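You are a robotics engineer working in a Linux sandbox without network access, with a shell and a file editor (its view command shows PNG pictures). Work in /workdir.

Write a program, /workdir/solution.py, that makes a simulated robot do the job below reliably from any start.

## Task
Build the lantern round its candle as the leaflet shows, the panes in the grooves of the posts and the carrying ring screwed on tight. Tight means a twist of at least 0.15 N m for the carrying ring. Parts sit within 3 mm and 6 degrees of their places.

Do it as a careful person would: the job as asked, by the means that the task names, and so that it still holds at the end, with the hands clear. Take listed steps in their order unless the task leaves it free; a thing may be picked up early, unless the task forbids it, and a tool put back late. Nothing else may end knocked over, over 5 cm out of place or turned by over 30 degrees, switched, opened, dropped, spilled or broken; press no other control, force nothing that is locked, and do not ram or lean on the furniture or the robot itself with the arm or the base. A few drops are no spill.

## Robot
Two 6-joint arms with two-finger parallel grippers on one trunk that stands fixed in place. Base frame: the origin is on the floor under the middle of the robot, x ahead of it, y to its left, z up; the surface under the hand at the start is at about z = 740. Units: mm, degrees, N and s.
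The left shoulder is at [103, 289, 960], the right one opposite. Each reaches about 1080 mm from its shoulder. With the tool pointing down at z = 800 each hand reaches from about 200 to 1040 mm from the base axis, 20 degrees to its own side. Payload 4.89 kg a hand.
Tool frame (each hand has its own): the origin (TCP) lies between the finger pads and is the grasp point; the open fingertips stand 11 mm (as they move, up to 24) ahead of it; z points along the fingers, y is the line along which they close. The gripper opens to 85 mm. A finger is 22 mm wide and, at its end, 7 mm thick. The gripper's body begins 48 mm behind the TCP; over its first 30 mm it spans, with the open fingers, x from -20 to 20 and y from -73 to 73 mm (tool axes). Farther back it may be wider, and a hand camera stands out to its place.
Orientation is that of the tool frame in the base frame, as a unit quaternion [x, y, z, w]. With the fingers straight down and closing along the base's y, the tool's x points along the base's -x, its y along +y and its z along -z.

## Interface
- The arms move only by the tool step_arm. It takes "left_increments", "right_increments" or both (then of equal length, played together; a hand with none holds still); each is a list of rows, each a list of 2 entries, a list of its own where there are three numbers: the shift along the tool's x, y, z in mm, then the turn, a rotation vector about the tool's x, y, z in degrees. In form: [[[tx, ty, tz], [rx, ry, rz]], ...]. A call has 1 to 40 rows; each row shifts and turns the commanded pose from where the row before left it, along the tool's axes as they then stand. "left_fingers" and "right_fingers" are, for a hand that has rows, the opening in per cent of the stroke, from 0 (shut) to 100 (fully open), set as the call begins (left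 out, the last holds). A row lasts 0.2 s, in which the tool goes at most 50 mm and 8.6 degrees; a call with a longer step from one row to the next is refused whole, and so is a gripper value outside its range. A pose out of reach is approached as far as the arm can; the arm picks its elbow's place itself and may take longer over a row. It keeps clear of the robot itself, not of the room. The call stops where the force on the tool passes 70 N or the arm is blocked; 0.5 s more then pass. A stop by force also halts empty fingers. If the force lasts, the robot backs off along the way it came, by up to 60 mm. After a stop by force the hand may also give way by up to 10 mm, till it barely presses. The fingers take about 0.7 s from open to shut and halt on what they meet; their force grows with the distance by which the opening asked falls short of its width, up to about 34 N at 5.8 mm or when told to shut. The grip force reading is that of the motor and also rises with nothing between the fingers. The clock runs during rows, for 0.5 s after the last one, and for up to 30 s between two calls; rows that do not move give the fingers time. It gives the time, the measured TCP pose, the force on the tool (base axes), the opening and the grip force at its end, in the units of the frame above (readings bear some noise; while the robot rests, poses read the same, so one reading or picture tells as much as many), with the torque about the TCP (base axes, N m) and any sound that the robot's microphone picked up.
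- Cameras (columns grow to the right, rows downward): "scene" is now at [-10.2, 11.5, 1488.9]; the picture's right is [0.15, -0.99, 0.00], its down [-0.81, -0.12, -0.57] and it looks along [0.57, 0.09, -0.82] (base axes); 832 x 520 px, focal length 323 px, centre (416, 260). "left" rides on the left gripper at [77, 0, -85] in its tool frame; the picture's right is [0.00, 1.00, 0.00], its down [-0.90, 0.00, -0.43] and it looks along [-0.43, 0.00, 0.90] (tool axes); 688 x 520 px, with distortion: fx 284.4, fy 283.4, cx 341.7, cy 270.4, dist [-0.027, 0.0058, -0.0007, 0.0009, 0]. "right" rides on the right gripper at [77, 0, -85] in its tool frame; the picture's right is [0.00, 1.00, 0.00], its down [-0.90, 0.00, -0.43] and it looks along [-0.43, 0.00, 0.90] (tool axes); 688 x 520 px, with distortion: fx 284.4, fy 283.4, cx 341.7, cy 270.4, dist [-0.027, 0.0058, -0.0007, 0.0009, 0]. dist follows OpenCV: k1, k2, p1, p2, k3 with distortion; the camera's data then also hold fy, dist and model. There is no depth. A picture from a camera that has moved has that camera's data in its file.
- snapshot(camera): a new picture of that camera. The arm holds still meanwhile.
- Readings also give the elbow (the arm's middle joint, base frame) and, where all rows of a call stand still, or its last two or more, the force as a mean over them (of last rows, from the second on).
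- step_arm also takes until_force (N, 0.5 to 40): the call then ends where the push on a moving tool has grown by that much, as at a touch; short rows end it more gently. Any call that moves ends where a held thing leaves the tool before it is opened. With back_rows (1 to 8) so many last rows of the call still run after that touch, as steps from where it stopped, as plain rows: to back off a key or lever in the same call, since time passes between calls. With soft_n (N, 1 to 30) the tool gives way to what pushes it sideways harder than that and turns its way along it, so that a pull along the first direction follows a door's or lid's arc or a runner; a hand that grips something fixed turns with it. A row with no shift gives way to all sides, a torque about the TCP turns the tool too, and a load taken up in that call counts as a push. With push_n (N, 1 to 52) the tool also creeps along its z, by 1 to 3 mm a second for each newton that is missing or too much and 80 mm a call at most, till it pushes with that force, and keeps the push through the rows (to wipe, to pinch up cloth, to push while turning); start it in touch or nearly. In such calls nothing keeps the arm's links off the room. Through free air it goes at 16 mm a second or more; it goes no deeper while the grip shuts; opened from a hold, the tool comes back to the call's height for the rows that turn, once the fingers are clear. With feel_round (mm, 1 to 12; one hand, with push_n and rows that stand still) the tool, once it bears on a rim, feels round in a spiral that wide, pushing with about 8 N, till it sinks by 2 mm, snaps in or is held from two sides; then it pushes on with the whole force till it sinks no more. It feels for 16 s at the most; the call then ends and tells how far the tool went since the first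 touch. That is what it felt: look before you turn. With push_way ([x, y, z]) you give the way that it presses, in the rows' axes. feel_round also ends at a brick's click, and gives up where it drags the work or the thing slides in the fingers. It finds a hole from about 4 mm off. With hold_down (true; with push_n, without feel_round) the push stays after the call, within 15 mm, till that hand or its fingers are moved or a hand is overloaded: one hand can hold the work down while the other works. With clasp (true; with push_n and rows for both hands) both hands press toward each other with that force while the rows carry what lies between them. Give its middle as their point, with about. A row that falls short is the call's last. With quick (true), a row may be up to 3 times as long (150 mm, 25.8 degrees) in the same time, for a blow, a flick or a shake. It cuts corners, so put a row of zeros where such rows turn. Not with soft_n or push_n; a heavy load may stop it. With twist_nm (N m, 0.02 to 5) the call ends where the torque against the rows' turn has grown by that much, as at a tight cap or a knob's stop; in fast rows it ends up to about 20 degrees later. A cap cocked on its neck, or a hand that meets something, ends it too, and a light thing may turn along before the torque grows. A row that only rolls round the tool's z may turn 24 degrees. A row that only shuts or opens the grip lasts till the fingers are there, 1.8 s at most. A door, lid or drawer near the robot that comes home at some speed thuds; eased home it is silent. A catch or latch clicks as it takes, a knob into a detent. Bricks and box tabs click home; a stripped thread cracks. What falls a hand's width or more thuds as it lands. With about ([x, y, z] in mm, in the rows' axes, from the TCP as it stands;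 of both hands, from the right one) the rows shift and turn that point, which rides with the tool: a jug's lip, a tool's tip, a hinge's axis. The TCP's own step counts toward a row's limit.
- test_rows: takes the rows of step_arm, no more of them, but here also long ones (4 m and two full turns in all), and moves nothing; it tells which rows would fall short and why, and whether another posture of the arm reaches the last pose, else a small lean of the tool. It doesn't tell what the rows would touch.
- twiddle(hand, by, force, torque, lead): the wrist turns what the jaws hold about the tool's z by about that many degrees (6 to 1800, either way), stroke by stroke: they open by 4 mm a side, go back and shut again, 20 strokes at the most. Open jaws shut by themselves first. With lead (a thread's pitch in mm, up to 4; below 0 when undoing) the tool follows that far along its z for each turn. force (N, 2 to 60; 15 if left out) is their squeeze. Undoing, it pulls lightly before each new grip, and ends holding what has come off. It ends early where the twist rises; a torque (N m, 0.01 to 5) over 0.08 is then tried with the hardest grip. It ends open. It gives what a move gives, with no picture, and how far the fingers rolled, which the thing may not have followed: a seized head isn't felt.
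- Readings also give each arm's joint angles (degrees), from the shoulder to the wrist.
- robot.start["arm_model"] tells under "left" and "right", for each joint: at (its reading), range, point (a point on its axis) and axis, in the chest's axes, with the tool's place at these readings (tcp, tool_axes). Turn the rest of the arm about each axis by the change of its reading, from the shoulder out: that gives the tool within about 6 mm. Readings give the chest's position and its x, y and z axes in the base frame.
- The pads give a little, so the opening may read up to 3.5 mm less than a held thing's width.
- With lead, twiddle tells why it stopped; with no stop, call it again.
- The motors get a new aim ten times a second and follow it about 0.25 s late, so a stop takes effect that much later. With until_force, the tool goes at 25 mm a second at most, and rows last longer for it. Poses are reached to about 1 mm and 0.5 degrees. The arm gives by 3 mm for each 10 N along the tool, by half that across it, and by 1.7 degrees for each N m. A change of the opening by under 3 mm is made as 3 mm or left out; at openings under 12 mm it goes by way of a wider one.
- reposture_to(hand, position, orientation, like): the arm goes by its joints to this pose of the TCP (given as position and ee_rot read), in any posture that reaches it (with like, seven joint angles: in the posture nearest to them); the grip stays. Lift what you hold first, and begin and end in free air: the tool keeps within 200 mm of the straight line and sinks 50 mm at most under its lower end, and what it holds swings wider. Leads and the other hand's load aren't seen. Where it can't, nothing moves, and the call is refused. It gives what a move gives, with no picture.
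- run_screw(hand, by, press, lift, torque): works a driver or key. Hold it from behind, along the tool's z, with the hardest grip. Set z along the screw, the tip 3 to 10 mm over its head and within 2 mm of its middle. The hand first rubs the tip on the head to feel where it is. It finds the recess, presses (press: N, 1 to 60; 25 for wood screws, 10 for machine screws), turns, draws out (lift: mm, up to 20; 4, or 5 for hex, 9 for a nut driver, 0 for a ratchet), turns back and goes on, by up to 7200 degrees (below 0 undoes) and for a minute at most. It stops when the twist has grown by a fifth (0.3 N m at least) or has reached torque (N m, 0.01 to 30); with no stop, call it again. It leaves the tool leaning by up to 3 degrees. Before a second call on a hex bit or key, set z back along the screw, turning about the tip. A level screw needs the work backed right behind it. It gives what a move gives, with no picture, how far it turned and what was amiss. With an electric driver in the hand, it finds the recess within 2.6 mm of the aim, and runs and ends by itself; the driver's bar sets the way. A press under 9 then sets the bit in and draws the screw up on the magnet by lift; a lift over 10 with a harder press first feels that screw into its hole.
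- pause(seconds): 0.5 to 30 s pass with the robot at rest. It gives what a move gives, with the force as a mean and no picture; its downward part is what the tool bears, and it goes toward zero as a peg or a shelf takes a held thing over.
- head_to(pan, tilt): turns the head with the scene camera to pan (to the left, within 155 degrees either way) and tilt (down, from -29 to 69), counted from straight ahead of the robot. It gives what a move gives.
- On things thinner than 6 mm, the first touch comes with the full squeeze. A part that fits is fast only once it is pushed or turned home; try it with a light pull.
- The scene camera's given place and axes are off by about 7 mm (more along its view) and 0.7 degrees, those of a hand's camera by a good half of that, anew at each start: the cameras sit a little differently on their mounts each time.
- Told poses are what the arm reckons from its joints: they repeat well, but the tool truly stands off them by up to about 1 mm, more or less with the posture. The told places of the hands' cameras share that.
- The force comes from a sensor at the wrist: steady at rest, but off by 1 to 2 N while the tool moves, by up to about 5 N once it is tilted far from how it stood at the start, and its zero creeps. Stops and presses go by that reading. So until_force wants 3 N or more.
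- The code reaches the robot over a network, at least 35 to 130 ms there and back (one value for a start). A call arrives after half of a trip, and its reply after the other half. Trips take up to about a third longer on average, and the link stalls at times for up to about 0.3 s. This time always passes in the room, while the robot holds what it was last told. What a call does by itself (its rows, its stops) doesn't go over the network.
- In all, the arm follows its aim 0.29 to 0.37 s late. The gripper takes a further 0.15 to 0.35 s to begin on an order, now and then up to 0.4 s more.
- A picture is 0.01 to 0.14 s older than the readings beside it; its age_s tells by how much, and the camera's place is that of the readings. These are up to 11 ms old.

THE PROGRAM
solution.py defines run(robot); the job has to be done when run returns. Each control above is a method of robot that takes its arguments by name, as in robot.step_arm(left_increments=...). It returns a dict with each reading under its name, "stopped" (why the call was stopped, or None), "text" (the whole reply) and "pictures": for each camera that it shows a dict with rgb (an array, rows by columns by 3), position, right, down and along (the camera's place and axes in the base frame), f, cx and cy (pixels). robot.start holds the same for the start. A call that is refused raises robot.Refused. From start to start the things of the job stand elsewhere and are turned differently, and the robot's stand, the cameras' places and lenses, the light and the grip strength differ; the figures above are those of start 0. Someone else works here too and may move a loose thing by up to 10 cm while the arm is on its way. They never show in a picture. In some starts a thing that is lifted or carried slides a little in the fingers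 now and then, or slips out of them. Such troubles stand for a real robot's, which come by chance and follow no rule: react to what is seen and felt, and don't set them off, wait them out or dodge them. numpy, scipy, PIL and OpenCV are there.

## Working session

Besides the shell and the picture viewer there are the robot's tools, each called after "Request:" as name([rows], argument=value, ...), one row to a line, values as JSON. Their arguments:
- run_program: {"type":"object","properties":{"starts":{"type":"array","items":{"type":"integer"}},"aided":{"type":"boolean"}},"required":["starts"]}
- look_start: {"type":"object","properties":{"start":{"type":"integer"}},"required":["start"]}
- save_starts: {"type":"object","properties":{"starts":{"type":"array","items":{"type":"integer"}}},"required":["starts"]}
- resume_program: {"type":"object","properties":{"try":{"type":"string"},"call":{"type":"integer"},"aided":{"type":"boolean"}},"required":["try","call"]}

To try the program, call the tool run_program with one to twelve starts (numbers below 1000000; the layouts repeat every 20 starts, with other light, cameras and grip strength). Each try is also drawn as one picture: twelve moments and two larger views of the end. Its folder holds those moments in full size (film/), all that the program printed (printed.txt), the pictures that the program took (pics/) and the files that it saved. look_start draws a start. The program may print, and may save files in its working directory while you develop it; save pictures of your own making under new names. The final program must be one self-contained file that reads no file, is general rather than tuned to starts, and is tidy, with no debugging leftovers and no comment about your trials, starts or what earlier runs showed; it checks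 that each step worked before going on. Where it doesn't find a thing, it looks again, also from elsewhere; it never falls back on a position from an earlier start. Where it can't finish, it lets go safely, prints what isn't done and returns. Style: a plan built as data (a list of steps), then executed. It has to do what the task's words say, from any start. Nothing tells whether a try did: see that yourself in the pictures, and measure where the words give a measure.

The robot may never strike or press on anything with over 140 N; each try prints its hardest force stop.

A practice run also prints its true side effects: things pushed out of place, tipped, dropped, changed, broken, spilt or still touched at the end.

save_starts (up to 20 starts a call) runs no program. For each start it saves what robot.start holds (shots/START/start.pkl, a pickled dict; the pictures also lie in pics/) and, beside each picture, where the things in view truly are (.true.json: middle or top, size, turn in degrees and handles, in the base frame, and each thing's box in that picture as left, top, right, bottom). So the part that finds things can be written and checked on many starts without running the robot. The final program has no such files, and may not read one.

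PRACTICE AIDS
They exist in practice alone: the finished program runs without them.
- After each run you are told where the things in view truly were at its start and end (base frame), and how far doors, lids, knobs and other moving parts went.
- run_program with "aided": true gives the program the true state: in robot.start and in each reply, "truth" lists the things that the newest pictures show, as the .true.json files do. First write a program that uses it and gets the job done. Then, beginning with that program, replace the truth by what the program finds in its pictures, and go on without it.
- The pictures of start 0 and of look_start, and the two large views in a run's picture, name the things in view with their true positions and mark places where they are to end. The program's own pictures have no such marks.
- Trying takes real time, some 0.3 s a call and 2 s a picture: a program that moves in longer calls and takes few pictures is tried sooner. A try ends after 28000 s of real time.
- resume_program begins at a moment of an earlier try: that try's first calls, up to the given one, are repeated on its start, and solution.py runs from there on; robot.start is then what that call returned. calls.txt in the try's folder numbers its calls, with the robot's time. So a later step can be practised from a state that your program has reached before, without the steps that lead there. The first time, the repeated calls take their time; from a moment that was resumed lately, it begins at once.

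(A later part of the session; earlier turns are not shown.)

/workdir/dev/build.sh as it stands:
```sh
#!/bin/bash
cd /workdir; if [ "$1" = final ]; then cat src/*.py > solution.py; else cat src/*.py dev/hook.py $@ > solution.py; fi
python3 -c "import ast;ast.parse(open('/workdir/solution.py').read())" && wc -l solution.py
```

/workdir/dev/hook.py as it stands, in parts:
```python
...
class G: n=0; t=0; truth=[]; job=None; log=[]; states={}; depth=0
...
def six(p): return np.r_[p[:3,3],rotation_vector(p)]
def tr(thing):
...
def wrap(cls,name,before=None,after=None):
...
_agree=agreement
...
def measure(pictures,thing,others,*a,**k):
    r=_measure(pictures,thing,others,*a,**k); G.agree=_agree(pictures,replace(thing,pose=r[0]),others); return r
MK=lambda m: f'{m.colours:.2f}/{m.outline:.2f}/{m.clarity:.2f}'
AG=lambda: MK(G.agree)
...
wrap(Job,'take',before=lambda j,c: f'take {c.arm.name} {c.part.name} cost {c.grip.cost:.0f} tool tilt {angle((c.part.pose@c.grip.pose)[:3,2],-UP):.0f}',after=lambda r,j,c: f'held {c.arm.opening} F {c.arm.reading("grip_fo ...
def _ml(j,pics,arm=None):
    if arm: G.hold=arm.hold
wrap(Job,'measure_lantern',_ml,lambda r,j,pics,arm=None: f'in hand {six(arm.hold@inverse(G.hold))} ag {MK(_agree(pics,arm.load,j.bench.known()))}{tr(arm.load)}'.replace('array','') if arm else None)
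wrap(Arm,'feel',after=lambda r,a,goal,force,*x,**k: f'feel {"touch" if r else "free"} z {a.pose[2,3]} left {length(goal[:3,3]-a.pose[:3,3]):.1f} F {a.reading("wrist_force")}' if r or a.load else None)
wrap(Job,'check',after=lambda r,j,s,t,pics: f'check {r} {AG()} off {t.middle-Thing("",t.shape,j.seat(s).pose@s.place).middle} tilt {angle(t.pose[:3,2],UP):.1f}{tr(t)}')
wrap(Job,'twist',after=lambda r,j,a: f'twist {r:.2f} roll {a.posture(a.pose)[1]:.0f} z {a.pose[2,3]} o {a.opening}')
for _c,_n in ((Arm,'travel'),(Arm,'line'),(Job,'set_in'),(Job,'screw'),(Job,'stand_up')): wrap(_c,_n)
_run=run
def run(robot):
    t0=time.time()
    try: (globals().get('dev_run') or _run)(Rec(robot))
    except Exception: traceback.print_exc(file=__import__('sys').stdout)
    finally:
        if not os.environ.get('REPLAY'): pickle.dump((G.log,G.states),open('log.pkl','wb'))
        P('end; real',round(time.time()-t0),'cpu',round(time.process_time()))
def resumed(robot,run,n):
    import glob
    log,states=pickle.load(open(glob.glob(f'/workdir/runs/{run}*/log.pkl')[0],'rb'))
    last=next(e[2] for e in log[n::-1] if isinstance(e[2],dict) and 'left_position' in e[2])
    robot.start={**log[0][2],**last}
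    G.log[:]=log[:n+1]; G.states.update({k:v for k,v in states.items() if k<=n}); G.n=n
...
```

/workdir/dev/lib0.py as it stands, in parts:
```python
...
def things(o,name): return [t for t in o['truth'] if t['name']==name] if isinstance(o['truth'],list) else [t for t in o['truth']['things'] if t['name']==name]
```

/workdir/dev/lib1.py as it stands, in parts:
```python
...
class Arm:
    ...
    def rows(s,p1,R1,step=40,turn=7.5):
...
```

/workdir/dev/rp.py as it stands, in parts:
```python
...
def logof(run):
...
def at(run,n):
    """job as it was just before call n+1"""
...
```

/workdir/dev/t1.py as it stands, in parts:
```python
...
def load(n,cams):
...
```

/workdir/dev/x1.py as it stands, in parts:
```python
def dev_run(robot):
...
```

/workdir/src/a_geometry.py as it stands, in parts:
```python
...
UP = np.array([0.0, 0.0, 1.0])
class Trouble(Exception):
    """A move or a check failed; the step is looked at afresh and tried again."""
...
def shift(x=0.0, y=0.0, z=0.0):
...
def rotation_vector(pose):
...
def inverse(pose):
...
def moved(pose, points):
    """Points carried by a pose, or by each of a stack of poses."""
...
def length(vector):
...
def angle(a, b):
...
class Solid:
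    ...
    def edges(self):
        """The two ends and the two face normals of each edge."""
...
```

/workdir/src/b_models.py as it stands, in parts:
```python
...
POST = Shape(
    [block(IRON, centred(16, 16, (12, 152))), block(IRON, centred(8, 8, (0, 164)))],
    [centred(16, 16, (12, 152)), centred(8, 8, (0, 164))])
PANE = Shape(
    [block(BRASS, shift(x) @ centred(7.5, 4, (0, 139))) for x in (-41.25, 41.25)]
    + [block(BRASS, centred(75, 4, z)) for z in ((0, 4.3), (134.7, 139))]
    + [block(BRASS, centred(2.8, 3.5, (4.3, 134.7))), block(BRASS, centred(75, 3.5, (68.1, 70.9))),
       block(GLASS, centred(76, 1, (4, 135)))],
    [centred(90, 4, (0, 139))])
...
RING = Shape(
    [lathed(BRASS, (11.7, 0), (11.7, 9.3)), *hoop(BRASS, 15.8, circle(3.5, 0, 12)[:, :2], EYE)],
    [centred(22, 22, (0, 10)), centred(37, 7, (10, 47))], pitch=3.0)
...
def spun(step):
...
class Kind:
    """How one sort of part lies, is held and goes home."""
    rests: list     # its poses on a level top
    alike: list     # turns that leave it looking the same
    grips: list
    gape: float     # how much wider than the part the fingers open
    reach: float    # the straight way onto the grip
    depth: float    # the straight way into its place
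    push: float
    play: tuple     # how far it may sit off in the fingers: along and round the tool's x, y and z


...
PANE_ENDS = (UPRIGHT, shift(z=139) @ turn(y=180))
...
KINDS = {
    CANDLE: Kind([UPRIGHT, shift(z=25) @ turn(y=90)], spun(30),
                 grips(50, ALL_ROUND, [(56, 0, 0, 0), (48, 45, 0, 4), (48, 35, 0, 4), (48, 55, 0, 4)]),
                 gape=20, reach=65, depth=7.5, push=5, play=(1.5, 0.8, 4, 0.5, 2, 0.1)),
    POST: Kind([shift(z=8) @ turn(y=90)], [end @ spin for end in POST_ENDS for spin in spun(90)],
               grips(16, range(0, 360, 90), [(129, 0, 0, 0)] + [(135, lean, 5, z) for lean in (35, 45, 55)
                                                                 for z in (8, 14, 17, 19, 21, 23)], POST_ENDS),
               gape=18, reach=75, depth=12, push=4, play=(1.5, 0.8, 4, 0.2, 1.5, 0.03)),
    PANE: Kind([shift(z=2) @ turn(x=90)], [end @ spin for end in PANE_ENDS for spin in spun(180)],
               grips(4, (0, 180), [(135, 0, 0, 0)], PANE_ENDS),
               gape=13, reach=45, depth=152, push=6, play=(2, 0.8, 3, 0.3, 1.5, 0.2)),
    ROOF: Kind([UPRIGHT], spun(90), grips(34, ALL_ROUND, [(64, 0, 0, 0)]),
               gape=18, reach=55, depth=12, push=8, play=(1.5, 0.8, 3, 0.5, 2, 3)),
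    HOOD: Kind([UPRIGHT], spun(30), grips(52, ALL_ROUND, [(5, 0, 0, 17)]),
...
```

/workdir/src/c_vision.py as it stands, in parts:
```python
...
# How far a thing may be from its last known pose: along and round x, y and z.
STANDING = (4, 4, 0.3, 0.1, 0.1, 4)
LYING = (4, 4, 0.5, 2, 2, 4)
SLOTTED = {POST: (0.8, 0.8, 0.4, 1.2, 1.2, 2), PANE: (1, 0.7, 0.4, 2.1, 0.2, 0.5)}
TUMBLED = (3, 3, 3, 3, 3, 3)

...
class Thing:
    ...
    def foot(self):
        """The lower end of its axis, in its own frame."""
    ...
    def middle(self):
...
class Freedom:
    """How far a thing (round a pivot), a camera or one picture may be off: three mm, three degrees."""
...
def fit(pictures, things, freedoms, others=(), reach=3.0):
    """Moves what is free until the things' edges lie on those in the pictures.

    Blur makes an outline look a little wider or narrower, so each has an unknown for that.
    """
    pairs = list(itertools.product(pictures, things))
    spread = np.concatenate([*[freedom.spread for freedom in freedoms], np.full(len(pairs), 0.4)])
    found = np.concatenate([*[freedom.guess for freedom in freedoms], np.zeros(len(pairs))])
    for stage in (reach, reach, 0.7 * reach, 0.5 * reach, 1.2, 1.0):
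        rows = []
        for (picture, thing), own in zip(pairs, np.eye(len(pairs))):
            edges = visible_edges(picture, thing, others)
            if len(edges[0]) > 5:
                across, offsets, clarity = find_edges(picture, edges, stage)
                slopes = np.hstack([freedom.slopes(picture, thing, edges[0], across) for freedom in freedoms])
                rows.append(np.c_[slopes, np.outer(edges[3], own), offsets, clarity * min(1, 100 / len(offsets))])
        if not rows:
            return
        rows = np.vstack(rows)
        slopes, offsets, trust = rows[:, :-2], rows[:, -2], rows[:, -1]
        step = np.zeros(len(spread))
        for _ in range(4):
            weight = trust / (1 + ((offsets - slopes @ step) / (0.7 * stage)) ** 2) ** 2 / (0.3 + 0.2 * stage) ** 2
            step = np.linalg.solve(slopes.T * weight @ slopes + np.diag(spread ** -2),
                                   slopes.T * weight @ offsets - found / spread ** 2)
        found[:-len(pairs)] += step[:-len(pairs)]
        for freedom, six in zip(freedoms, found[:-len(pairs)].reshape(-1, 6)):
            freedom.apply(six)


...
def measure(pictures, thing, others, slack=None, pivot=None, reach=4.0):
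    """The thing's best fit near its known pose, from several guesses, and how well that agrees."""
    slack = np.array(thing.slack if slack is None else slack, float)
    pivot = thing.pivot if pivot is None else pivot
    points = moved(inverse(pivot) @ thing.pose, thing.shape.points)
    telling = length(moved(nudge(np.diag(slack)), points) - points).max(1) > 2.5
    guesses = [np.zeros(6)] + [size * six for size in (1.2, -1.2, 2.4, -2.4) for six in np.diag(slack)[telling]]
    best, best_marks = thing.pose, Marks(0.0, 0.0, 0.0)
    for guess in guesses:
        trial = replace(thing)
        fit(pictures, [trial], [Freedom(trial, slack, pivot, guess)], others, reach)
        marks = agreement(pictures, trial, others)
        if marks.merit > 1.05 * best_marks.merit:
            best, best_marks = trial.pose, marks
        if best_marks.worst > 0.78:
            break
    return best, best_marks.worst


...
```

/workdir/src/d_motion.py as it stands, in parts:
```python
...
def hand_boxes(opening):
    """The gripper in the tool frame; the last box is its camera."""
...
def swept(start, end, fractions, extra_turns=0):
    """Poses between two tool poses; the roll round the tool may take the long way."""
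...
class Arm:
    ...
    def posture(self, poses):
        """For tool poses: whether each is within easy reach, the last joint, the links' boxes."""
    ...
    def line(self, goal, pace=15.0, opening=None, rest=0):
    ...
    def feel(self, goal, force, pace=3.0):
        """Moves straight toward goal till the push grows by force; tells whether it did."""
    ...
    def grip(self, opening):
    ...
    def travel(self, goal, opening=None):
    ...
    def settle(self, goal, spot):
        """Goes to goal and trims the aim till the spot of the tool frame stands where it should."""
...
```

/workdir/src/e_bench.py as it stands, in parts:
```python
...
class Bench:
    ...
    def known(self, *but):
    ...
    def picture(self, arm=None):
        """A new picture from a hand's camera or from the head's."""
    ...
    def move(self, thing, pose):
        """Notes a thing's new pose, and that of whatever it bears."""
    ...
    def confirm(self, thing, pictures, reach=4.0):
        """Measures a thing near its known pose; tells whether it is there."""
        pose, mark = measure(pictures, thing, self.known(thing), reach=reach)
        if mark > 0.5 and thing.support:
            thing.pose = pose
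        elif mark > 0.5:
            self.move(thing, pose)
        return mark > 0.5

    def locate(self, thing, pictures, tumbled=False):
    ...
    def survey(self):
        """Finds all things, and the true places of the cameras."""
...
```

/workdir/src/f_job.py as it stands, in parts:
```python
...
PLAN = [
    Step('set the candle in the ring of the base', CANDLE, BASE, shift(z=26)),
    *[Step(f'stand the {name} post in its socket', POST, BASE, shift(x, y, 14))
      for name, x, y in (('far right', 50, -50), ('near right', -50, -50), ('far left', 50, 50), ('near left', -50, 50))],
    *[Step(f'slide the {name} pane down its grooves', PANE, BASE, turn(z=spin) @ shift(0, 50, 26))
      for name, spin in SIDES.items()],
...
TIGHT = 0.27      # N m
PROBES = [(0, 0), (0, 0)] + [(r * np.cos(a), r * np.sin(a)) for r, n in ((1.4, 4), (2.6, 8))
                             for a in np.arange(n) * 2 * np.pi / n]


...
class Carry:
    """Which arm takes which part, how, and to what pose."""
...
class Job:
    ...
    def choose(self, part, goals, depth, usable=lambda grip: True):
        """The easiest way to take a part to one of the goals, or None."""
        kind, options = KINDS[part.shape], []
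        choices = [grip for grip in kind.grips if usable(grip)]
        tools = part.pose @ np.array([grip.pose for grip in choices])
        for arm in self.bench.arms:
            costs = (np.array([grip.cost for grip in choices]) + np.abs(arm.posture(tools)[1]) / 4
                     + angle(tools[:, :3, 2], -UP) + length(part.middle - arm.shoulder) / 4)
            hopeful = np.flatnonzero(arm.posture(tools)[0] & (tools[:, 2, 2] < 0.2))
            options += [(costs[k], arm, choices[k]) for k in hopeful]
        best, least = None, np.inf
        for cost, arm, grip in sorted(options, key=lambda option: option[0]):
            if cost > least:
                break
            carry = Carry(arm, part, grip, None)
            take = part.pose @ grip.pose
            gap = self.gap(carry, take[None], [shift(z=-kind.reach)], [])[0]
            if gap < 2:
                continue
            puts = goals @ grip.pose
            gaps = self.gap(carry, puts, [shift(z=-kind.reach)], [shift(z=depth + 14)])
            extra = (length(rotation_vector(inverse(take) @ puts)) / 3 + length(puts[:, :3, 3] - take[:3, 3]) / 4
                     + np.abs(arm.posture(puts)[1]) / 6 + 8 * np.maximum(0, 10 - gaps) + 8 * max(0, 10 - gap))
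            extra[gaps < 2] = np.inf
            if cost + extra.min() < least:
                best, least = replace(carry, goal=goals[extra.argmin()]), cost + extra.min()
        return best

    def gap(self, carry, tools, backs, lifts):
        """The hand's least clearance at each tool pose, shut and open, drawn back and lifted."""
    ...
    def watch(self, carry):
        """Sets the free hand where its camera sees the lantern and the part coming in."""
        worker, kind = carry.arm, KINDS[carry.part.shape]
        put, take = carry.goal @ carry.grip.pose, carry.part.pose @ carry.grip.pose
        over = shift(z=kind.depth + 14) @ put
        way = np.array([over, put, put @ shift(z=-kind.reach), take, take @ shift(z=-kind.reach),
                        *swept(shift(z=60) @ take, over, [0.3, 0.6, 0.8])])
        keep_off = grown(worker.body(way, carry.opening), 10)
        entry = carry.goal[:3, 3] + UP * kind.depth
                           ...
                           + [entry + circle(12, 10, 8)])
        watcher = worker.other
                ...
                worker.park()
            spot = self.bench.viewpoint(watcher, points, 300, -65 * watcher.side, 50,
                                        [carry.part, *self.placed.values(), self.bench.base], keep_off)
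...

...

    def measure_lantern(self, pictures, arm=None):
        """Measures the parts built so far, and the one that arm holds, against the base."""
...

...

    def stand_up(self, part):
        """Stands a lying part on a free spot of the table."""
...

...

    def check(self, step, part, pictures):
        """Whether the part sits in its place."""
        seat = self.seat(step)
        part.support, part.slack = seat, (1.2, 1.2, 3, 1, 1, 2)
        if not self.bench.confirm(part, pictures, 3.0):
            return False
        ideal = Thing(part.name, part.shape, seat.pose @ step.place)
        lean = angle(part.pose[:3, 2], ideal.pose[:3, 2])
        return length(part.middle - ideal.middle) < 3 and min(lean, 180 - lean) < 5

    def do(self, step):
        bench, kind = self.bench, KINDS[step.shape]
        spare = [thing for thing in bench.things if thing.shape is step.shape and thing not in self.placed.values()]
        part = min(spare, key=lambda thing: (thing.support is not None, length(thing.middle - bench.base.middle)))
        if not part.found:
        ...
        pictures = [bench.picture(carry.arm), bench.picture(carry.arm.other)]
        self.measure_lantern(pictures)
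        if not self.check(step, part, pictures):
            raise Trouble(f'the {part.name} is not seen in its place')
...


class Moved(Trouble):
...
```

```bash
cd /workdir; python3 - <<'EOF'
p='src/c_vision.py'; s=open(p).read()
s=s.replace("""                rows.append(np.c_[slopes, np.outer(edges[3], own), offsets, clarity * min(1, 100 / len(offsets))])
""","""                trust = clarity * min(1, 100 / len(offsets)) / (0.7 + (0.45 * length(across)) ** 2)
                rows.append(np.c_[slopes, np.outer(edges[3], own), offsets, trust])
""")
open(p,'w').write(s)

p='src/b_models.py'; s=open(p).read()
s=s.replace("    push: float\n","    mouth: float    # how much of that way it may catch on a rim\n    push: float\n")
for d,m in (('7.5',5),('12, push=4',6),('152',19),('12, push=8',6),('18',10),('4',3)):
    a,_,b=d.partition(', ')
    s=s.replace(f"depth={d}," if not b else f"depth={a}, {b},", f"depth={a}, mouth={m}," + (f" {b}," if b else ""))
s=s.replace("[(135, 0, 0, 0)], PANE_ENDS)","[(130, 0, 0, 0)], PANE_ENDS)").replace("gape=13, reach=45","gape=13, reach=50")
s=s.replace("mouth=6, push=4","mouth=6, push=5")
open(p,'w').write(s)

p='src/f_job.py'; s=open(p).read()
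s=s.replace("""PROBES = [(0, 0), (0, 0)] + [(r * np.cos(a), r * np.sin(a)) for r, n in ((1.4, 4), (2.6, 8))
                             for a in np.arange(n) * 2 * np.pi / n]
""","""# Where to aim a part, in the tool's x and y, try after try.
PROBES = [(0, 0), (0, 1.5), (0, -1.5), (1.5, 0), (-1.5, 0), (1.8, 1.8), (-1.8, -1.8), (1.8, -1.8), (-1.8, 1.8),
          (0, 3), (0, -3), (3.2, 0), (-3.2, 0)]
""")
s=s.replace("""                     + np.abs(arm.posture(puts)[1]) / 6 + 8""","""                     + np.abs(arm.posture(puts)[1]) / 6 - 50 * np.abs(puts[:, 1, 1]) + 50 + 8""")
a=s.index("    def measure_lantern("); b=s.index("    def stand_up(")
s=s[:a]+'''    def measure_base(self, pictures):
        """Notes where the base stands if it has clearly shifted."""
        bench, base = self.bench, self.bench.base
        pose, mark = measure(pictures, base, bench.known(base))
        if mark < 0.5:
            raise Moved(base)
        if length(moved(pose, base.shape.points) - moved(base.pose, base.shape.points))[:8].max() > 1.8:
            bench.move(base, pose)

    def measure_load(self, arm, gripped):
        """Sees how the part sits in the fingers. Small changes from how it was gripped count less."""
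        bench, part = self.bench, arm.load
        play, pictures = KINDS[part.shape].play, [bench.picture(arm), bench.picture(arm.other)]
        self.measure_base(pictures)
        guess, mark = measure(pictures, part, bench.known(part), play, arm.pose)
        part.pose = guess
        fit(pictures, [bench.base, part],
            [Freedom(part, play, arm.pose), *[Freedom(picture, (0.8, 0.1)) for picture in pictures]], bench.known(), 2.0)
        was = arm.pose @ gripped
        was = shift(z=part.middle[2] - moved(was, part.shape.middle[None])[0, 2]) @ was
        change = length(np.diff(moved(np.array([was, part.pose]), part.foot[None]), axis=0)).item()
        share = change ** 2 / (change ** 2 + 1.8 ** 2)
        part.pose = swept(was, part.pose, [share])[0]
        arm.hold = inverse(arm.pose) @ part.pose

    def set_in(self, step, carry):
        """Lowers the held part into its place; where it meets a rim it is lifted and aimed anew."""
        arm, part, kind, seat = carry.arm, carry.part, KINDS[step.shape], self.seat(step)
        place, gripped = inverse(seat.pose) @ carry.goal, arm.hold
        across = (carry.goal @ carry.grip.pose)[:3, 1]
        aside = 0.6 * across * (across @ (carry.goal - seat.pose)[:3, 3])
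        for offset in PROBES:
            arm.travel(shift(*aside + UP * (kind.depth + 14)) @ seat.pose @ place @ inverse(arm.hold))
            self.measure_load(arm, gripped)
            home = seat.pose @ place @ inverse(arm.hold) @ shift(*offset)
            arm.line(shift(z=kind.depth + 10) @ home, 12.0)
            arm.settle(shift(z=kind.depth + 4) @ home, moved(arm.hold, part.foot[None])[0])
            if not arm.feel(shift(z=-4 - kind.mouth) @ arm.aim, 3, 1.2):
                arm.feel(shift(z=home[2, 3] - 5 - arm.aim[2, 3]) @ arm.aim, kind.push, min(5, kind.depth / 6))
            if arm.pose[2, 3] - home[2, 3] < min(kind.depth * 0.6, 4):
                return
            arm.line(shift(z=home[2, 3] + kind.depth + 14 - arm.aim[2, 3]) @ arm.aim, 8.0)
        raise Trouble(f'the {part.name} does not go in')

'''+s[b:]
s=s.replace("        self.measure_lantern(pictures)\n","        self.measure_base(pictures)\n")
s=s.replace("300, -65 * watcher.side, 50,","290, -65 * watcher.side, 45,")
open(p,'w').write(s)

p='dev/hook.py'; s=open(p).read()
a=s.index("def _ml("); b=s.index("wrap(Arm,'feel'")
s=s[:a]+'''_fit=fit
def fit(pictures,things,freedoms,*a,**k):
    _fit(pictures,things,freedoms,*a,**k); G.fitted=things[-1].pose; G.pics=pictures
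def _rel(arm,pose,g):
    t=arm.load; d=inverse(arm.pose)@pose; return np.r_[(moved(d,t.foot[None])-moved(g,t.foot[None]))[0],rotation_vector(d@inverse(g))]
wrap(Job,'measure_load',after=lambda r,j,arm,g: f'in hand seen {_rel(arm,G.fitted,g)} used {_rel(arm,arm.load.pose,g)[:3]} ag {MK(_agree(G.pics,replace(arm.load,pose=G.fitted),j.bench.known(arm.load)))}{tr(arm.load)}')
def _mb(j,pics): G.base=j.bench.base.pose
wrap(Job,'measure_base',_mb,lambda r,j,pics: f'BASE MOVED {six(j.bench.base.pose)}' if j.bench.base.pose is not G.base else None)
'''+s[b:]
s=s.replace("z {a.pose[2,3]} left","z {a.pose[2,3]:.1f} left").replace("z {a.pose[2,3]} o","z {a.pose[2,3]:.1f} o")
open(p,'w').write(s)
EOF
grep -n "depth=" src/b_models.py; dev/build.sh
```

```text
95:                 gape=20, reach=65, depth=7.5, mouth=5, push=5, play=(1.5, 0.8, 4, 0.5, 2, 0.1)),
99:               gape=18, reach=75, depth=12, mouth=6, push=5, play=(1.5, 0.8, 4, 0.2, 1.5, 0.03)),
102:               gape=13, reach=50, depth=152, mouth=19, push=6, play=(2, 0.8, 3, 0.3, 1.5, 0.2)),
104:               gape=18, reach=55, depth=12, mouth=6, push=8, play=(1.5, 0.8, 3, 0.5, 2, 3)),
106:               gape=18, reach=40, depth=18, mouth=10, push=5, play=(1.5, 0.8, 2, 1, 2, 0.1)),
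110:               gape=16, reach=50, depth=4, mouth=3, push=3, play=(1.5, 0.8, 2, 0.3, 3, 0.2)),
1633 solution.py
```

Request:
run_program(starts=[1,2], aided=true)

```text
start 1: the program ran to its end; ended at 368 s after 173 calls; force stops 0; side effects: none; picture: runs/021_start1/film.png
truly, at the start (base frame, mm): battery candle middle [424.0, 113.0, 784.0], turned 165.0 degrees; corner post middle [417.0, 347.0, 838.0], turned -110.0 degrees; corner post middle [401.0, 302.0, 838.0], turned -110.0 degrees; corner post middle [384.0, 257.0, 838.0], turned -110.0 degrees; corner post middle [368.0, 211.0, 838.0], turned -110.0 degrees; framed pane middle [559.0, 340.0, 818.0], turned -8.0 degrees; framed pane middle [553.0, 302.0, 818.0], turned -8.0 degrees; framed pane middle [546.0, 253.0, 818.0], turned -8.0 degrees; framed pane middle [541.0, 215.0, 818.0], turned -8.0 degrees; lantern roof middle [523.0, -196.0, 778.0], turned 163.0 degrees; vent hood middle [374.0, -108.0, 745.0], turned -171.0 degrees; carrying ring middle [378.0, -261.0, 748.0], turned 125.0 degrees; lantern base middle [540.0, 50.0, 757.0], turned -90.0 degrees; pane holder middle [550.0, 278.0, 752.0], turned -98.0 degrees; leaflet middle [810.0, -168.0, 873.0], turned -98.0 degrees; post holder middle [393.0, 279.0, 754.0], turned -110.0 degrees
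truly, at the end (base frame, mm): battery candle middle [540.0, 50.0, 811.0], turned 158.0 degrees; corner post middle [490.0, 100.0, 836.0], turned -90.0 degrees; corner post middle [590.0, 100.0, 836.0], turned -180.0 degrees; corner post middle [490.0, 0.0, 836.0], turned 180.0 degrees; corner post middle [590.0, 0.0, 836.0], turned -180.0 degrees; framed pane middle [559.0, 340.0, 818.0], turned -8.0 degrees; framed pane middle [553.0, 302.0, 818.0], turned -8.0 degrees; framed pane middle [590.0, 50.0, 836.0], turned -90.0 degrees; framed pane middle [540.0, 0.0, 836.0], turned 0.0 degrees; lantern roof middle [523.0, -196.0, 778.0], turned 163.0 degrees; vent hood middle [374.0, -108.0, 745.0], turned -171.0 degrees; carrying ring middle [378.0, -261.0, 748.0], turned 125.0 degrees; lantern base middle [540.0, 50.0, 757.0], turned -90.0 degrees; pane holder middle [550.0, 278.0, 752.0], turned -98.0 degrees; leaflet middle [810.0, -168.0, 873.0], turned -98.0 degrees; post holder middle [393.0, 279.0, 754.0], turned -110.0 degrees
, 836.0] tilt 0 d=[0.7 0.3 1.8]
[111   239] == stand the near left post in its socket
[111   239] take left post cost 0 tool tilt 0
[113   243] sight 0.97/0.90/0.56 [417.  347.7 840.2] tilt 0.4 true [417.0, 347.0, 838.0] tilt 0 d=[0.  0.7 2.2]
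[115   245] sight 0.94/0.92/0.62 [417.1 347.5 840.4] tilt 0.3 true [417.0, 347.0, 838.0] tilt 0 d=[0.1 0.5 2.4]
[120   258] held 16.0 F 20.8 [-0.   0.  -0.  -0.  -0.2  0. ]
[123   261] in hand seen [-0.2 -0.2  0.4  0.2 -0.  -0. ] used [-0.  -0.   0.4] ag 0.98/0.74/0.61 true [491.0, 129.0, 861.0] tilt 0 d=[0.2 0.7 1.7]
[126   269] feel free z 890.3 left 0.6 F [-0.5  0.6 -1.1]
[127   270] feel touch z 885.1 left 5.7 F [-0.4  0.8  0.7]
[131   274] check True 0.98/0.66/0.45 off [-0.1 -0.2  0.1] tilt 0.3 true [490.0, 100.0, 836.0] tilt 0 d=[ 0.5 -0.2  1.2]
[131   274] == slide the right pane down its grooves
[131   274] take left pane cost 0 tool tilt 0
[133   280] sight 0.66/0.75/0.41 [541.9 215.7 818.6] tilt 2.4 true [541.0, 215.0, 818.0] tilt 3 d=[0.9 0.7 0.6]
[135   282] sight 0.78/0.79/0.48 [542.  215.7 819. ] tilt 2.4 true [541.0, 215.0, 818.0] tilt 3 d=[1.  0.7 1. ]
[139   294] held 4.1 F 17.8 [-0.2  0.   0.7  0.  -0.2  0. ]
[142   300] in hand seen [ 0.6 -0.1 -0.5  0.1  0.2  0. ] used [ 0.1 -0.  -0.5] ag 0.90/0.98/0.82 true [540.0, -30.0, 1002.0] tilt 0 d=[0.5 0.7 1.5]
[146   310] feel free z 1031.2 left 2.4 F [-0.7  0.4 -0.1]
[147   317] feel touch z 898.1 left 6.3 F [-1.1  0.7  1. ]
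[151   320] check True 0.84/0.99/0.72 off [0.6 0.9 0.6] tilt 0.3 true [540.0, 0.0, 836.0] tilt 0 d=[1.3 1.  0.8]
[151   320] == slide the far pane down its grooves
[151   320] take left pane cost 0 tool tilt 0
[153   324] sight 0.91/0.93/0.69 [546.9 253.3 819.2] tilt 2.4 true [546.0, 253.0, 818.0] tilt 3 d=[0.9 0.3 1.2]
[155   326] sight 0.93/0.85/0.60 [546.8 253.3 819.2] tilt 2.5 true [546.0, 253.0, 818.0] tilt 3 d=[0.8 0.3 1.2]
[161   340] held 4.1 F 17.5 [0.1 0.  0.7 0.  0.1 0. ]
[164   346] in hand seen [ 1.3  1.  -0.9 -0.   0.5 -0.2] used [ 0.6  0.5 -0.9] ag 0.59/0.97/0.75 true [620.0, 52.0, 1001.0] tilt 0 d=[ 0.3 -0.4  2.3]
[168   358] feel free z 1030.6 left 1.7 F [-0.9  0.  -0.1]
[169   364] feel touch z 898.2 left 6.7 F [-0.6  0.3  1.3]
[173   368] check False 0.92/1.00/0.68 off [ 0. -1.  3.] tilt 1.0 true [590.0, 50.0, 836.0] tilt 0 d=[ 0.7 -0.8  3.2]
[173   368] !! do: Trouble the pane is not seen in its place
Not done: slide the far pane down its grooves: the pane is not seen in its place
[173   368] end; real 380 cpu 60

start 2: the program ran to its end; ended at 441 s after 207 calls; force stops 0; side effects: none; picture: runs/021_start2/film.png
truly, at the start (base frame, mm): battery candle middle [363.0, 15.0, 784.0], turned -121.0 degrees; corner post middle [339.0, 296.0, 838.0], turned -65.0 degrees; corner post middle [360.0, 252.0, 838.0], turned -65.0 degrees; corner post middle [380.0, 209.0, 838.0], turned -65.0 degrees; corner post middle [400.0, 165.0, 838.0], turned -65.0 degrees; framed pane middle [581.0, 297.0, 818.0], turned -17.0 degrees; framed pane middle [570.0, 261.0, 818.0], turned -17.0 degrees; framed pane middle [556.0, 213.0, 818.0], turned -17.0 degrees; framed pane middle [544.0, 177.0, 818.0], turned -17.0 degrees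; lantern roof middle [417.0, -413.0, 778.0], turned 92.0 degrees; vent hood middle [515.0, -228.0, 745.0], turned 6.0 degrees; carrying ring middle [390.0, -132.0, 748.0], turned -81.0 degrees; pane holder middle [563.0, 237.0, 752.0], turned -107.0 degrees; leaflet middle [754.0, -221.0, 873.0], turned -109.0 degrees; post holder middle [370.0, 230.0, 754.0], turned -65.0 degrees; lantern base middle [490.0, 0.0, 757.0], turned -90.0 degrees
truly, at the end (base frame, mm): battery candle middle [491.0, 0.0, 811.0], turned -110.0 degrees; corner post middle [440.0, 50.0, 836.0], turned -90.0 degrees; corner post middle [540.0, 50.0, 836.0], turned 0.0 degrees; corner post middle [440.0, -50.0, 836.0], turned 0.0 degrees; corner post middle [540.0, -50.0, 836.0], turned 1.0 degrees; framed pane middle [581.0, 297.0, 818.0], turned -17.0 degrees; framed pane middle [441.0, 0.0, 836.0], turned -90.0 degrees; framed pane middle [540.0, -1.0, 836.0], turned -90.0 degrees; framed pane middle [490.0, -50.0, 836.0], turned 0.0 degrees; lantern roof middle [417.0, -413.0, 778.0], turned 92.0 degrees; vent hood middle [515.0, -228.0, 745.0], turned 6.0 degrees; carrying ring middle [390.0, -132.0, 748.0], turned -81.0 degrees; lantern base middle [490.0, 0.0, 757.0], turned -90.0 degrees; post holder middle [370.0, 230.0, 754.0], turned -65.0 degrees; pane holder middle [563.0, 237.0, 752.0], turned -107.0 degrees; leaflet middle [754.0, -221.0, 873.0], turned -109.0 degrees
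.4 0.9]
[142   301] == slide the right pane down its grooves
[144   310] take left pane cost 0 tool tilt 0
[146   313] sight 0.71/0.93/0.62 [544.4 177.3 818.8] tilt 2.6 true [544.0, 177.0, 818.0] tilt 3 d=[0.4 0.3 0.8]
[148   316] sight 0.73/0.87/0.58 [544.2 177.4 819.1] tilt 2.4 true [544.0, 177.0, 818.0] tilt 3 d=[0.2 0.4 1.1]
[152   328] held 4.0 F 18.2 [-0.4  0.   0.5  0.  -0.1  0. ]
[155   334] in hand seen [-0.7  0.6  0.2  0.2  0.1  0. ] used [-0.1  0.1  0.2] ag 0.90/0.93/0.79 true [490.0, -79.0, 1002.0] tilt 0 d=[-0.2 -0.1  0.8]
[161   346] feel free z 1032.0 left 1.6 F [-0.6  0.5 -1.6]
[162   353] feel touch z 898.3 left 5.7 F [-0.4 -0.1 -0.6]
[166   356] check True 0.87/0.93/0.70 off [-0.7  1.1  0.1] tilt 0.3 true [490.0, -50.0, 836.0] tilt 0 d=[-0.5  1.5  0.8]
[166   356] == slide the far pane down its grooves
[166   356] take left pane cost 0 tool tilt 0
[168   361] sight 0.90/0.95/0.77 [555.1 213.6 818.9] tilt 2.4 true [556.0, 213.0, 818.0] tilt 3 d=[-0.9  0.6  0.9]
[170   363] sight 0.83/0.86/0.63 [554.9 214.  819.1] tilt 2.5 true [556.0, 213.0, 818.0] tilt 3 d=[-1.1  1.   1.1]
[175   374] held 4.0 F 18.3 [-0.1  0.   0.8  0.   0.   0. ]
[178   377] in hand seen [ 0.2  1.3  0.1 -0.1 -0.   0.1] used [0.1 0.5 0.1] ag 0.86/0.90/0.80 true [570.0, 1.0, 1002.0] tilt 0 d=[-0.3 -0.   1.5]
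[181   387] feel free z 1032.9 left 2.0 F [-0.8  1.  -0.6]
[182   393] feel touch z 898.4 left 5.5 F [-0.9  0.1  0.1]
[186   397] check True 0.93/0.92/0.72 off [-0.5  0.7 -0.6] tilt 0.9 true [540.0, -1.0, 836.0] tilt 0 d=[-0.2  2.1  0. ]
[186   397] == slide the near pane down its grooves
[186   397] take left pane cost 0 tool tilt 0
[188   401] sight 0.92/0.86/0.62 [569.6 261.8 819.1] tilt 2.5 true [570.0, 261.0, 818.0] tilt 3 d=[-0.4  0.8  1.1]
[190   403] sight 0.84/0.81/0.58 [569.4 262.  819.3] tilt 2.5 true [570.0, 261.0, 818.0] tilt 3 d=[-0.6  1.   1.3]
[196   415] held 4.0 F 18.6 [-0.3  0.   1.   0.   0.1  0. ]
[199   421] in hand seen [ 0.4  0.8  0.1  0.5 -1.5 -0.1] used [0.1 0.2 0.2] ag 0.76/0.89/0.73 true [411.0, 0.0, 1002.0] tilt 0 d=[-0.5  1.2  0.7]
[202   431] feel free z 1033.0 left 1.6 F [-0.4  0.5 -0.7]
[203   438] feel touch z 898.6 left 5.2 F [-0.4  0.8 -0.5]
[207   441] check False 0.71/0.85/0.53 off [ 0.5  5.1 -1.4] tilt 2.2 true [441.0, 0.0, 836.0] tilt 0 d=[-0.2  5.5 -0.6]
[207   441] !! do: Trouble the pane is not seen in its place
Not done: slide the near pane down its grooves: the pane is not seen in its place
[207   441] end; real 442 cpu 58
```

```bash
cd /workdir; python3 - <<'EOF'
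p='src/c_vision.py'; s=open(p).read()
s=s.replace("""STANDING = (4, 4, 0.3, 0.1, 0.1, 4)
LYING = (4, 4, 0.5, 2, 2, 4)
SLOTTED = {POST: (0.8, 0.8, 0.4, 1.2, 1.2, 2), PANE: (1, 0.7, 0.4, 2.1, 0.2, 0.5)}
""","""STANDING = (4, 4, 0.03, 0.02, 0.02, 4)
LYING = (4, 4, 0.5, 2, 2, 4)
SLOTTED = {POST: (0.8, 0.8, 0.03, 1, 1, 2), PANE: (1, 0.7, 0.03, 2.1, 0.1, 0.5)}
SEATED = (0.5, 0.5, 0.5, 0.15, 0.15, 0.5)
""")
s=s.replace("    return best, best_marks.worst\n","    return best, best_marks\n")
open(p,'w').write(s)
p='src/e_bench.py'; s=open(p).read()
s=s.replace("""        pose, mark = measure(pictures, thing, self.known(thing), reach=reach)
        if mark > 0.5 and thing.support:
            thing.pose = pose
        elif mark > 0.5:
            self.move(thing, pose)
        return mark > 0.5
""","""        pose, marks = measure(pictures, thing, self.known(thing), reach=reach)
        if marks.worst > 0.5:
            self.move(thing, pose)
        return marks.worst > 0.5
""")
open(p,'w').write(s)
p='src/f_job.py'; s=open(p).read()
s=s.replace("""        pose, mark = measure(pictures, base, bench.known(base))
        if mark < 0.5:""","""        pose, marks = measure(pictures, base, bench.known(base))
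        if marks.worst < 0.5:""")
s=s.replace("""        guess, mark = measure(pictures, part, bench.known(part), play, arm.pose)
        part.pose = guess
""","""        part.pose, marks = measure(pictures, part, bench.known(part), play, arm.pose)
""")
a=s.index("    def check("); b=s.index("    def do(")
s=s[:a]+'''    def check(self, step, part, pictures):
        """Whether the part sits in its place: it shows there, and not much better anywhere near."""
        seat, others = self.seat(step), self.bench.known(part)
        places = seat.pose @ step.place @ np.array(KINDS[step.shape].alike)
        if step.screwed:
            places = places[0] @ np.array(spun(1))
        part.pose = places[length(rotation_vector(inverse(places) @ part.pose)).argmin()]
        part.support, part.slack = seat, SEATED
        seated = measure(pictures, part, others, reach=2.5)[1]
        free = measure(pictures, part, others, TUMBLED, shift(*part.middle))[1]
        G.note = f'{MK(seated)} free {MK(free)}'
        return seated.worst > 0.5 and seated.merit > 0.7 * free.merit

'''+s[b:]
s=s.replace("""def run(robot):
    job = Job(robot)
    job.bench.survey()
    for step in PLAN:
        try:
            job.do(step)
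""","""def run(robot):
    job = Job(robot)
    job.bench.survey()
    execute(job)


def execute(job):
    for step in PLAN:
        try:
            if step not in job.placed:
                job.do(step)
""")
open(p,'w').write(s)
p='dev/hook.py'; s=open(p).read()
s=s.replace("""f'check {r} {AG()} off {t.middle-Thing("",t.shape,j.seat(s).pose@s.place).middle} tilt {angle(t.pose[:3,2],UP):.1f}{tr(t)}'""","""f'check {r} {G.note}{tr(t)}'""")
s=s.replace("G.agree=_agree(pictures,replace(thing,pose=r[0]),others)","G.agree=r[1]")
open(p,'w').write(s)
EOF
cat > dev/res.sh <<'EOF'
#!/bin/bash
# build a program that goes on from call $2 of run $1
cd /workdir; printf "def dev_run(robot):\n    execute(resumed(robot,'$1',$2))\n" > tmp/res.py; dev/build.sh tmp/res.py
EOF
chmod +x dev/res.sh; dev/res.sh 021_start2 186
```

```text
1641 solution.py
```

Request:
resume_program(try="021_start2", call=186, aided=true)

```text
start 2: the program ran to its end; ended at 587 s after 83 calls; force stops 0; side effects: none; picture: runs/022_start2/film.png
truly, at the start (base frame, mm): battery candle middle [363.0, 15.0, 784.0], turned -121.0 degrees; corner post middle [339.0, 296.0, 838.0], turned -65.0 degrees; corner post middle [360.0, 252.0, 838.0], turned -65.0 degrees; corner post middle [380.0, 209.0, 838.0], turned -65.0 degrees; corner post middle [400.0, 165.0, 838.0], turned -65.0 degrees; framed pane middle [581.0, 297.0, 818.0], turned -17.0 degrees; framed pane middle [570.0, 261.0, 818.0], turned -17.0 degrees; framed pane middle [556.0, 213.0, 818.0], turned -17.0 degrees; framed pane middle [544.0, 177.0, 818.0], turned -17.0 degrees; lantern roof middle [417.0, -413.0, 778.0], turned 92.0 degrees; vent hood middle [515.0, -228.0, 745.0], turned 6.0 degrees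; carrying ring middle [390.0, -132.0, 748.0], turned -81.0 degrees; pane holder middle [563.0, 237.0, 752.0], turned -107.0 degrees; leaflet middle [754.0, -221.0, 873.0], turned -109.0 degrees; post holder middle [370.0, 230.0, 754.0], turned -65.0 degrees; lantern base middle [490.0, 0.0, 757.0], turned -90.0 degrees
truly, at the end (base frame, mm): battery candle middle [491.0, 0.0, 811.0], turned -110.0 degrees; corner post middle [440.0, 50.0, 836.0], turned -90.0 degrees; corner post middle [540.0, 50.0, 836.0], turned -1.0 degrees; corner post middle [440.0, -50.0, 836.0], turned 0.0 degrees; corner post middle [540.0, -50.0, 836.0], turned 0.0 degrees; framed pane middle [491.0, 50.0, 836.0], turned 0.0 degrees; framed pane middle [440.0, 0.0, 836.0], turned -90.0 degrees; framed pane middle [540.0, -1.0, 836.0], turned -90.0 degrees; framed pane middle [490.0, -50.0, 836.0], turned 0.0 degrees; lantern roof middle [491.0, 0.0, 945.0], turned 90.0 degrees; vent hood middle [490.0, 0.0, 970.0], turned -10.0 degrees; carrying ring middle [390.0, -132.0, 748.0], turned -81.0 degrees; lantern base middle [490.0, 0.0, 757.0], turned -90.0 degrees; post holder middle [370.0, 230.0, 754.0], turned -65.0 degrees; pane holder middle [563.0, 237.0, 752.0], turned -107.0 degrees; leaflet middle [754.0, -221.0, 873.0], turned -109.0 degrees

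[208   447] take left pane cost 0 tool tilt 0
[210   457] sight 0.88/0.96/0.78 [581.  297.6 819. ] tilt 2.6 true [581.0, 297.0, 818.0] tilt 3 d=[-0.   0.6  1. ]
[212   459] sight 0.91/0.70/0.58 [580.1 298.7 819.3] tilt 2.5 true [581.0, 297.0, 818.0] tilt 3 d=[-0.9  1.7  1.3]
[216   470] held 4.0 F 17.9 [-0.5  0.   0.8  0.  -0.   0. ]
[219   473] in hand seen [-1.8  0.9 -0.4  0.7  0.1  0.1] used [-1.   0.5 -0.4] ag 0.81/0.92/0.79 true [491.0, 80.0, 1002.0] tilt 0 d=[-1.   1.2  2.1]
[224   485] feel free z 1032.3 left 2.3 F [-0.6  0.9 -0.6]
[225   491] feel touch z 898.6 left 6.1 F [-1.1  0.5  0.8]
[229   495] check True 0.93/0.95/0.76 free 0.92/0.95/0.76 true [491.0, 50.0, 836.0] tilt 0 d=[-0.7  0.4  0.7]
[229   495] == set the roof on the posts
[231   504] take right roof cost 0 tool tilt 0
[233   506] sight 1.00/0.69/0.52 [ 416.5 -411.6  779.3] tilt 0.0 true [417.0, -413.0, 778.0] tilt 0 d=[-0.5  1.4  1.3]
[235   510] sight 0.99/0.69/0.52 [ 416.5 -411.4  779.7] tilt 0.1 true [417.0, -413.0, 778.0] tilt 0 d=[-0.5  1.6  1.7]
[239   524] held 34.0 F 22.1 [ 0.4  0.   0.2  0.   0.2 -0. ]
[242   531] in hand seen [-0.5  0.9  0.5 -0.2 -0.  -0.2] used [-0.1  0.2  0.5] ag 0.99/0.76/0.55 true [491.0, 0.0, 971.0] tilt 0 d=[0.3 0.2 0.7]
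[245   541] feel free z 979.2 left 0.8 F [-0.6 -0.7 -1.7]
[246   543] feel touch z 972.7 left 5.3 F [-1.  -1.2 -1.5]
[250   546] check True 0.98/0.72/0.51 free 0.99/0.72/0.51 true [491.0, 0.0, 945.0] tilt 0 d=[-0.5  0.4  0.7]
[250   546] == put the vent hood over the stud
[250   546] take right vent hood cost 102 tool tilt 0
[252   556] sight 1.00/1.00/0.75 [ 514.5 -227.   746.7] tilt 0.0 true [515.0, -228.0, 745.0] tilt 0 d=[-0.5  1.   1.7]
[254   558] sight 1.00/0.99/0.77 [ 514.5 -227.1  747.1] tilt 0.1 true [515.0, -228.0, 745.0] tilt 0 d=[-0.5  0.9  2.1]
[258   568] held 51.2 F 22.2 [ 0.3 -0.  -0.3 -0.  -0.2 -0. ]
[261   574] in hand seen [-0.1  1.   0.3 -0.1 -0.4 -0. ] used [-0.   0.3  0.3] ag 0.99/0.98/0.78 true [490.0, 0.0, 1001.0] tilt 0 d=[0.1 0.4 1.5]
[264   582] feel free z 994.9 left 1.0 F [ 0.  -1.9  0.7]
[265   583] feel touch z 987.9 left 5.2 F [-0.7 -1.4  1. ]
[269   587] check True 0.97/0.91/0.70 free 0.97/0.90/0.68 true [490.0, 0.0, 970.0] tilt 0 d=[0.6 0.4 1.2]
[269   587] == screw the carrying ring on tight
[269   587] !! stand_up: Trouble the carrying ring cannot be reached where it lies
Not done: screw the carrying ring on tight: the carrying ring cannot be reached where it lies
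[269   587] end; real 229 cpu 36
```

```bash
cd /workdir; cat > dev/r1.py <<'EOF'
exec(open('/workdir/dev/rp.py').read())
log,states=logof('022')
j=at('022',268); b=j.bench; ring=b.things[7]; print(six(ring.pose),ring.middle,moved(ring.pose,ring.shape.points).min(0),b.level)
kind=KINDS[RING]
for g in kind.grips:
    t=ring.pose@g.pose
    if t[2,2]<0.2:
      for arm in b.arms:
        c=Carry(arm,ring,g,None)
        tips=moved(t@hand_boxes(g.width)[0],np.array(list(itertools.product((-1.,1),repeat=3))))[:,2].min()-b.level
        up=shift(*ring.middle[:2],b.level)@np.array(spun(30))@g.pose
        print(arm.name,g.width,g.cost,'tilt',angle(t[:3,2],-UP).round(),arm.posture(t)[0],j.gap(c,t[None],[shift(z=-50)],[]).round(1),'tips',tips.round(1),j.gap(c,up,[shift(z=-50)],[shift(z=24)]).round(0))
EOF
python3 dev/r1.py
```

```text
[ 414.4 -128.5  752.1   77.   -72.3  -58.2] [ 390.7 -131.2  748.3] [ 367.  -150.9  739.1] 741.1886952346979
left 7 0 tilt 99.0 False [-99.] tips 5.5 [  0.   0.   0.   0.   0.   0.   0.  -2. -17.   0.   0.   0.]
right 7 0 tilt 99.0 False [-99.] tips 5.5 [ 14.  17.  17.  17.  17.  14.  14. -99. -17.  11.  17.  14.]
left 7 0 tilt 99.0 False [-99.] tips -8.8 [  0.  -2. -17.   0.   0.   0.   0.   0.   0.   0.   0.   0.]
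right 7 0 tilt 99.0 False [-99.] tips -8.8 [ 14. -99. -17.  11.  17.  14.  14.  17.  17.  17.  17.  14.]
left 38 206 tilt 44.0 True [-9.9] tips -11.4 [-21. -99. -99.  23.  23.  23.  23. -99.  18.   7. -55. -71.]
right 38 206 tilt 44.0 False [-99.] tips -11.4 [-15.   9.  23. -99. -99. -99.  23.  23.  23.   7. -52. -78.]
left 38 215.0 tilt 44.0 True [-8.8] tips -10.3 [-21. -99. -99.  24.  24.  24.  24. -99.  17.   7. -55. -71.]
right 38 215.0 tilt 44.0 False [-99.] tips -10.3 [-14.  10.  24. -99. -99. -99.  24.  24.  24.   7. -52. -78.]
left 38 224 tilt 44.0 True [-7.7] tips -9.2 [-21. -99. -99.  24.  24.  24.  24. -99.  16.   7. -55. -71.]
right 38 224 tilt 44.0 False [-99.] tips -9.2 [-14.  10.  24. -99. -99. -99.  24.  24.  24.   7. -52. -78.]
left 38 230 tilt 32.0 True [-7.9] tips -9.4 [-99. -99. -99.   5.  23.  23. -99. -99. -33.   1. -55. -78.]
right 38 230 tilt 32.0 True [-7.9] tips -9.4 [-33.   7.  23. -99. -99. -99.  23.  23.  -3.  -7. -48. -80.]
left 38 239.0 tilt 32.0 True [-6.6] tips -8.1 [-99. -99. -99.   5.  24.  24. -99. -99. -35.   0. -54. -78.]
right 38 239.0 tilt 32.0 True [-6.6] tips -8.1 [-34.   7.  24. -99. -99. -99.  24.  24.  -4.  -8. -48. -80.]
left 38 248 tilt 32.0 True [-5.3] tips -6.8 [-99. -99. -99.   6.  25.  25. -99. -99. -36.  -1. -54. -78.]
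right 38 248 tilt 32.0 True [-5.3] tips -6.8 [-36.   8.  25. -99. -99. -99.  25.  25.  -5.  -8. -48. -80.]
left 38 252 tilt 21.0 True [-5.5] tips -7.0 [-99. -99. -99. -99. -99.  17. -99. -99. -99. -11. -48. -99.]
right 38 252 tilt 21.0 True [-5.5] tips -7.0 [-58.   2. -99. -99. -99. -99.  15.  13. -15. -16. -40. -77.]
left 38 261.0 tilt 21.0 True [-4.1] tips -5.6 [-99. -99. -99. -99. -99.  18. -99. -99. -99. -13. -47. -99.]
right 38 261.0 tilt 21.0 True [-4.1] tips -5.6 [-58.   2. -99. -99. -99. -99.  15.  13. -16. -17. -40. -76.]
left 38 270 tilt 21.0 True [-2.7] tips -4.2 [-99. -99. -99. -99. -99.  18. -99. -99. -99. -14. -45. -99.]
right 38 270 tilt 21.0 True [-2.7] tips -4.2 [-58.   2. -99. -99. -99. -99.  16.  13. -17. -18. -40. -74.]
left 38 206 tilt 44.0 True [-9.9] tips -9.0 [-21. -99. -99.   4.   1.   1.   1. -99. -99.   1. -55. -71.]
right 38 206 tilt 44.0 False [-99.] tips -9.0 [-15.   1.   1. -99. -99. -99.   1.   1.   1. -99. -99. -78.]
left 38 215.0 tilt 44.0 True [-8.8] tips -8.0 [-21. -99. -99.   5.   2.   2.   2. -99. -99.   2. -55. -71.]
right 38 215.0 tilt 44.0 False [-99.] tips -8.0 [-14.   2.   2. -99. -99. -99.   2.   2.   2. -99. -99. -78.]
left 38 224 tilt 44.0 True [-7.7] tips -6.9 [-21. -99. -99.   7.   3.   3.   3. -99. -99.   3. -55. -71.]
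right 38 224 tilt 44.0 False [-99.] tips -6.9 [-14.   3.   3. -99. -99. -99.   3.   3.   3. -99. -99. -78.]
left 38 230 tilt 32.0 True [-7.9] tips -7.1 [-99. -99. -99. -14. -24. -24. -24. -99. -99. -24. -55. -78.]
right 38 230 tilt 32.0 True [-7.9] tips -7.1 [-33. -24. -24. -99. -99. -99. -24. -24. -24. -99. -99. -99.]
left 38 239.0 tilt 32.0 True [-6.6] tips -5.8 [-99. -99. -99. -13. -24. -24. -24. -99. -99. -24. -54. -78.]
right 38 239.0 tilt 32.0 True [-6.6] tips -5.8 [-34. -24. -24. -99. -99. -99. -24. -24. -24. -99. -99. -99.]
left 38 248 tilt 32.0 True [-5.3] tips -4.5 [-99. -99. -99. -11. -23. -23. -23. -99. -99. -23. -54. -78.]
right 38 248 tilt 32.0 True [-5.3] tips -4.5 [-36. -23. -23. -99. -99. -99. -23. -23. -23. -99. -99. -99.]
left 38 252 tilt 21.0 True [-5.5] tips -4.7 [-99. -99. -99. -99. -99. -46. -99. -99. -99. -99. -48. -99.]
right 38 252 tilt 21.0 True [-5.5] tips -4.7 [-58. -46. -99. -99. -99. -99. -46. -46. -99. -99. -99. -99.]
left 38 261.0 tilt 21.0 True [-4.1] tips -3.3 [-99. -99. -99. -99. -99. -45. -99. -99. -99. -99. -47. -99.]
right 38 261.0 tilt 21.0 True [-4.1] tips -3.3 [-58. -45. -99. -99. -99. -99. -45. -45. -99. -99. -99. -99.]
left 38 270 tilt 21.0 True [-2.7] tips -1.9 [-99. -99. -99. -99. -99. -45. -99. -99. -99. -99. -45. -99.]
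right 38 270 tilt 21.0 True [-2.7] tips -1.9 [-58. -45. -99. -99. -99. -99. -45. -45. -99. -99. -99. -99.]
```

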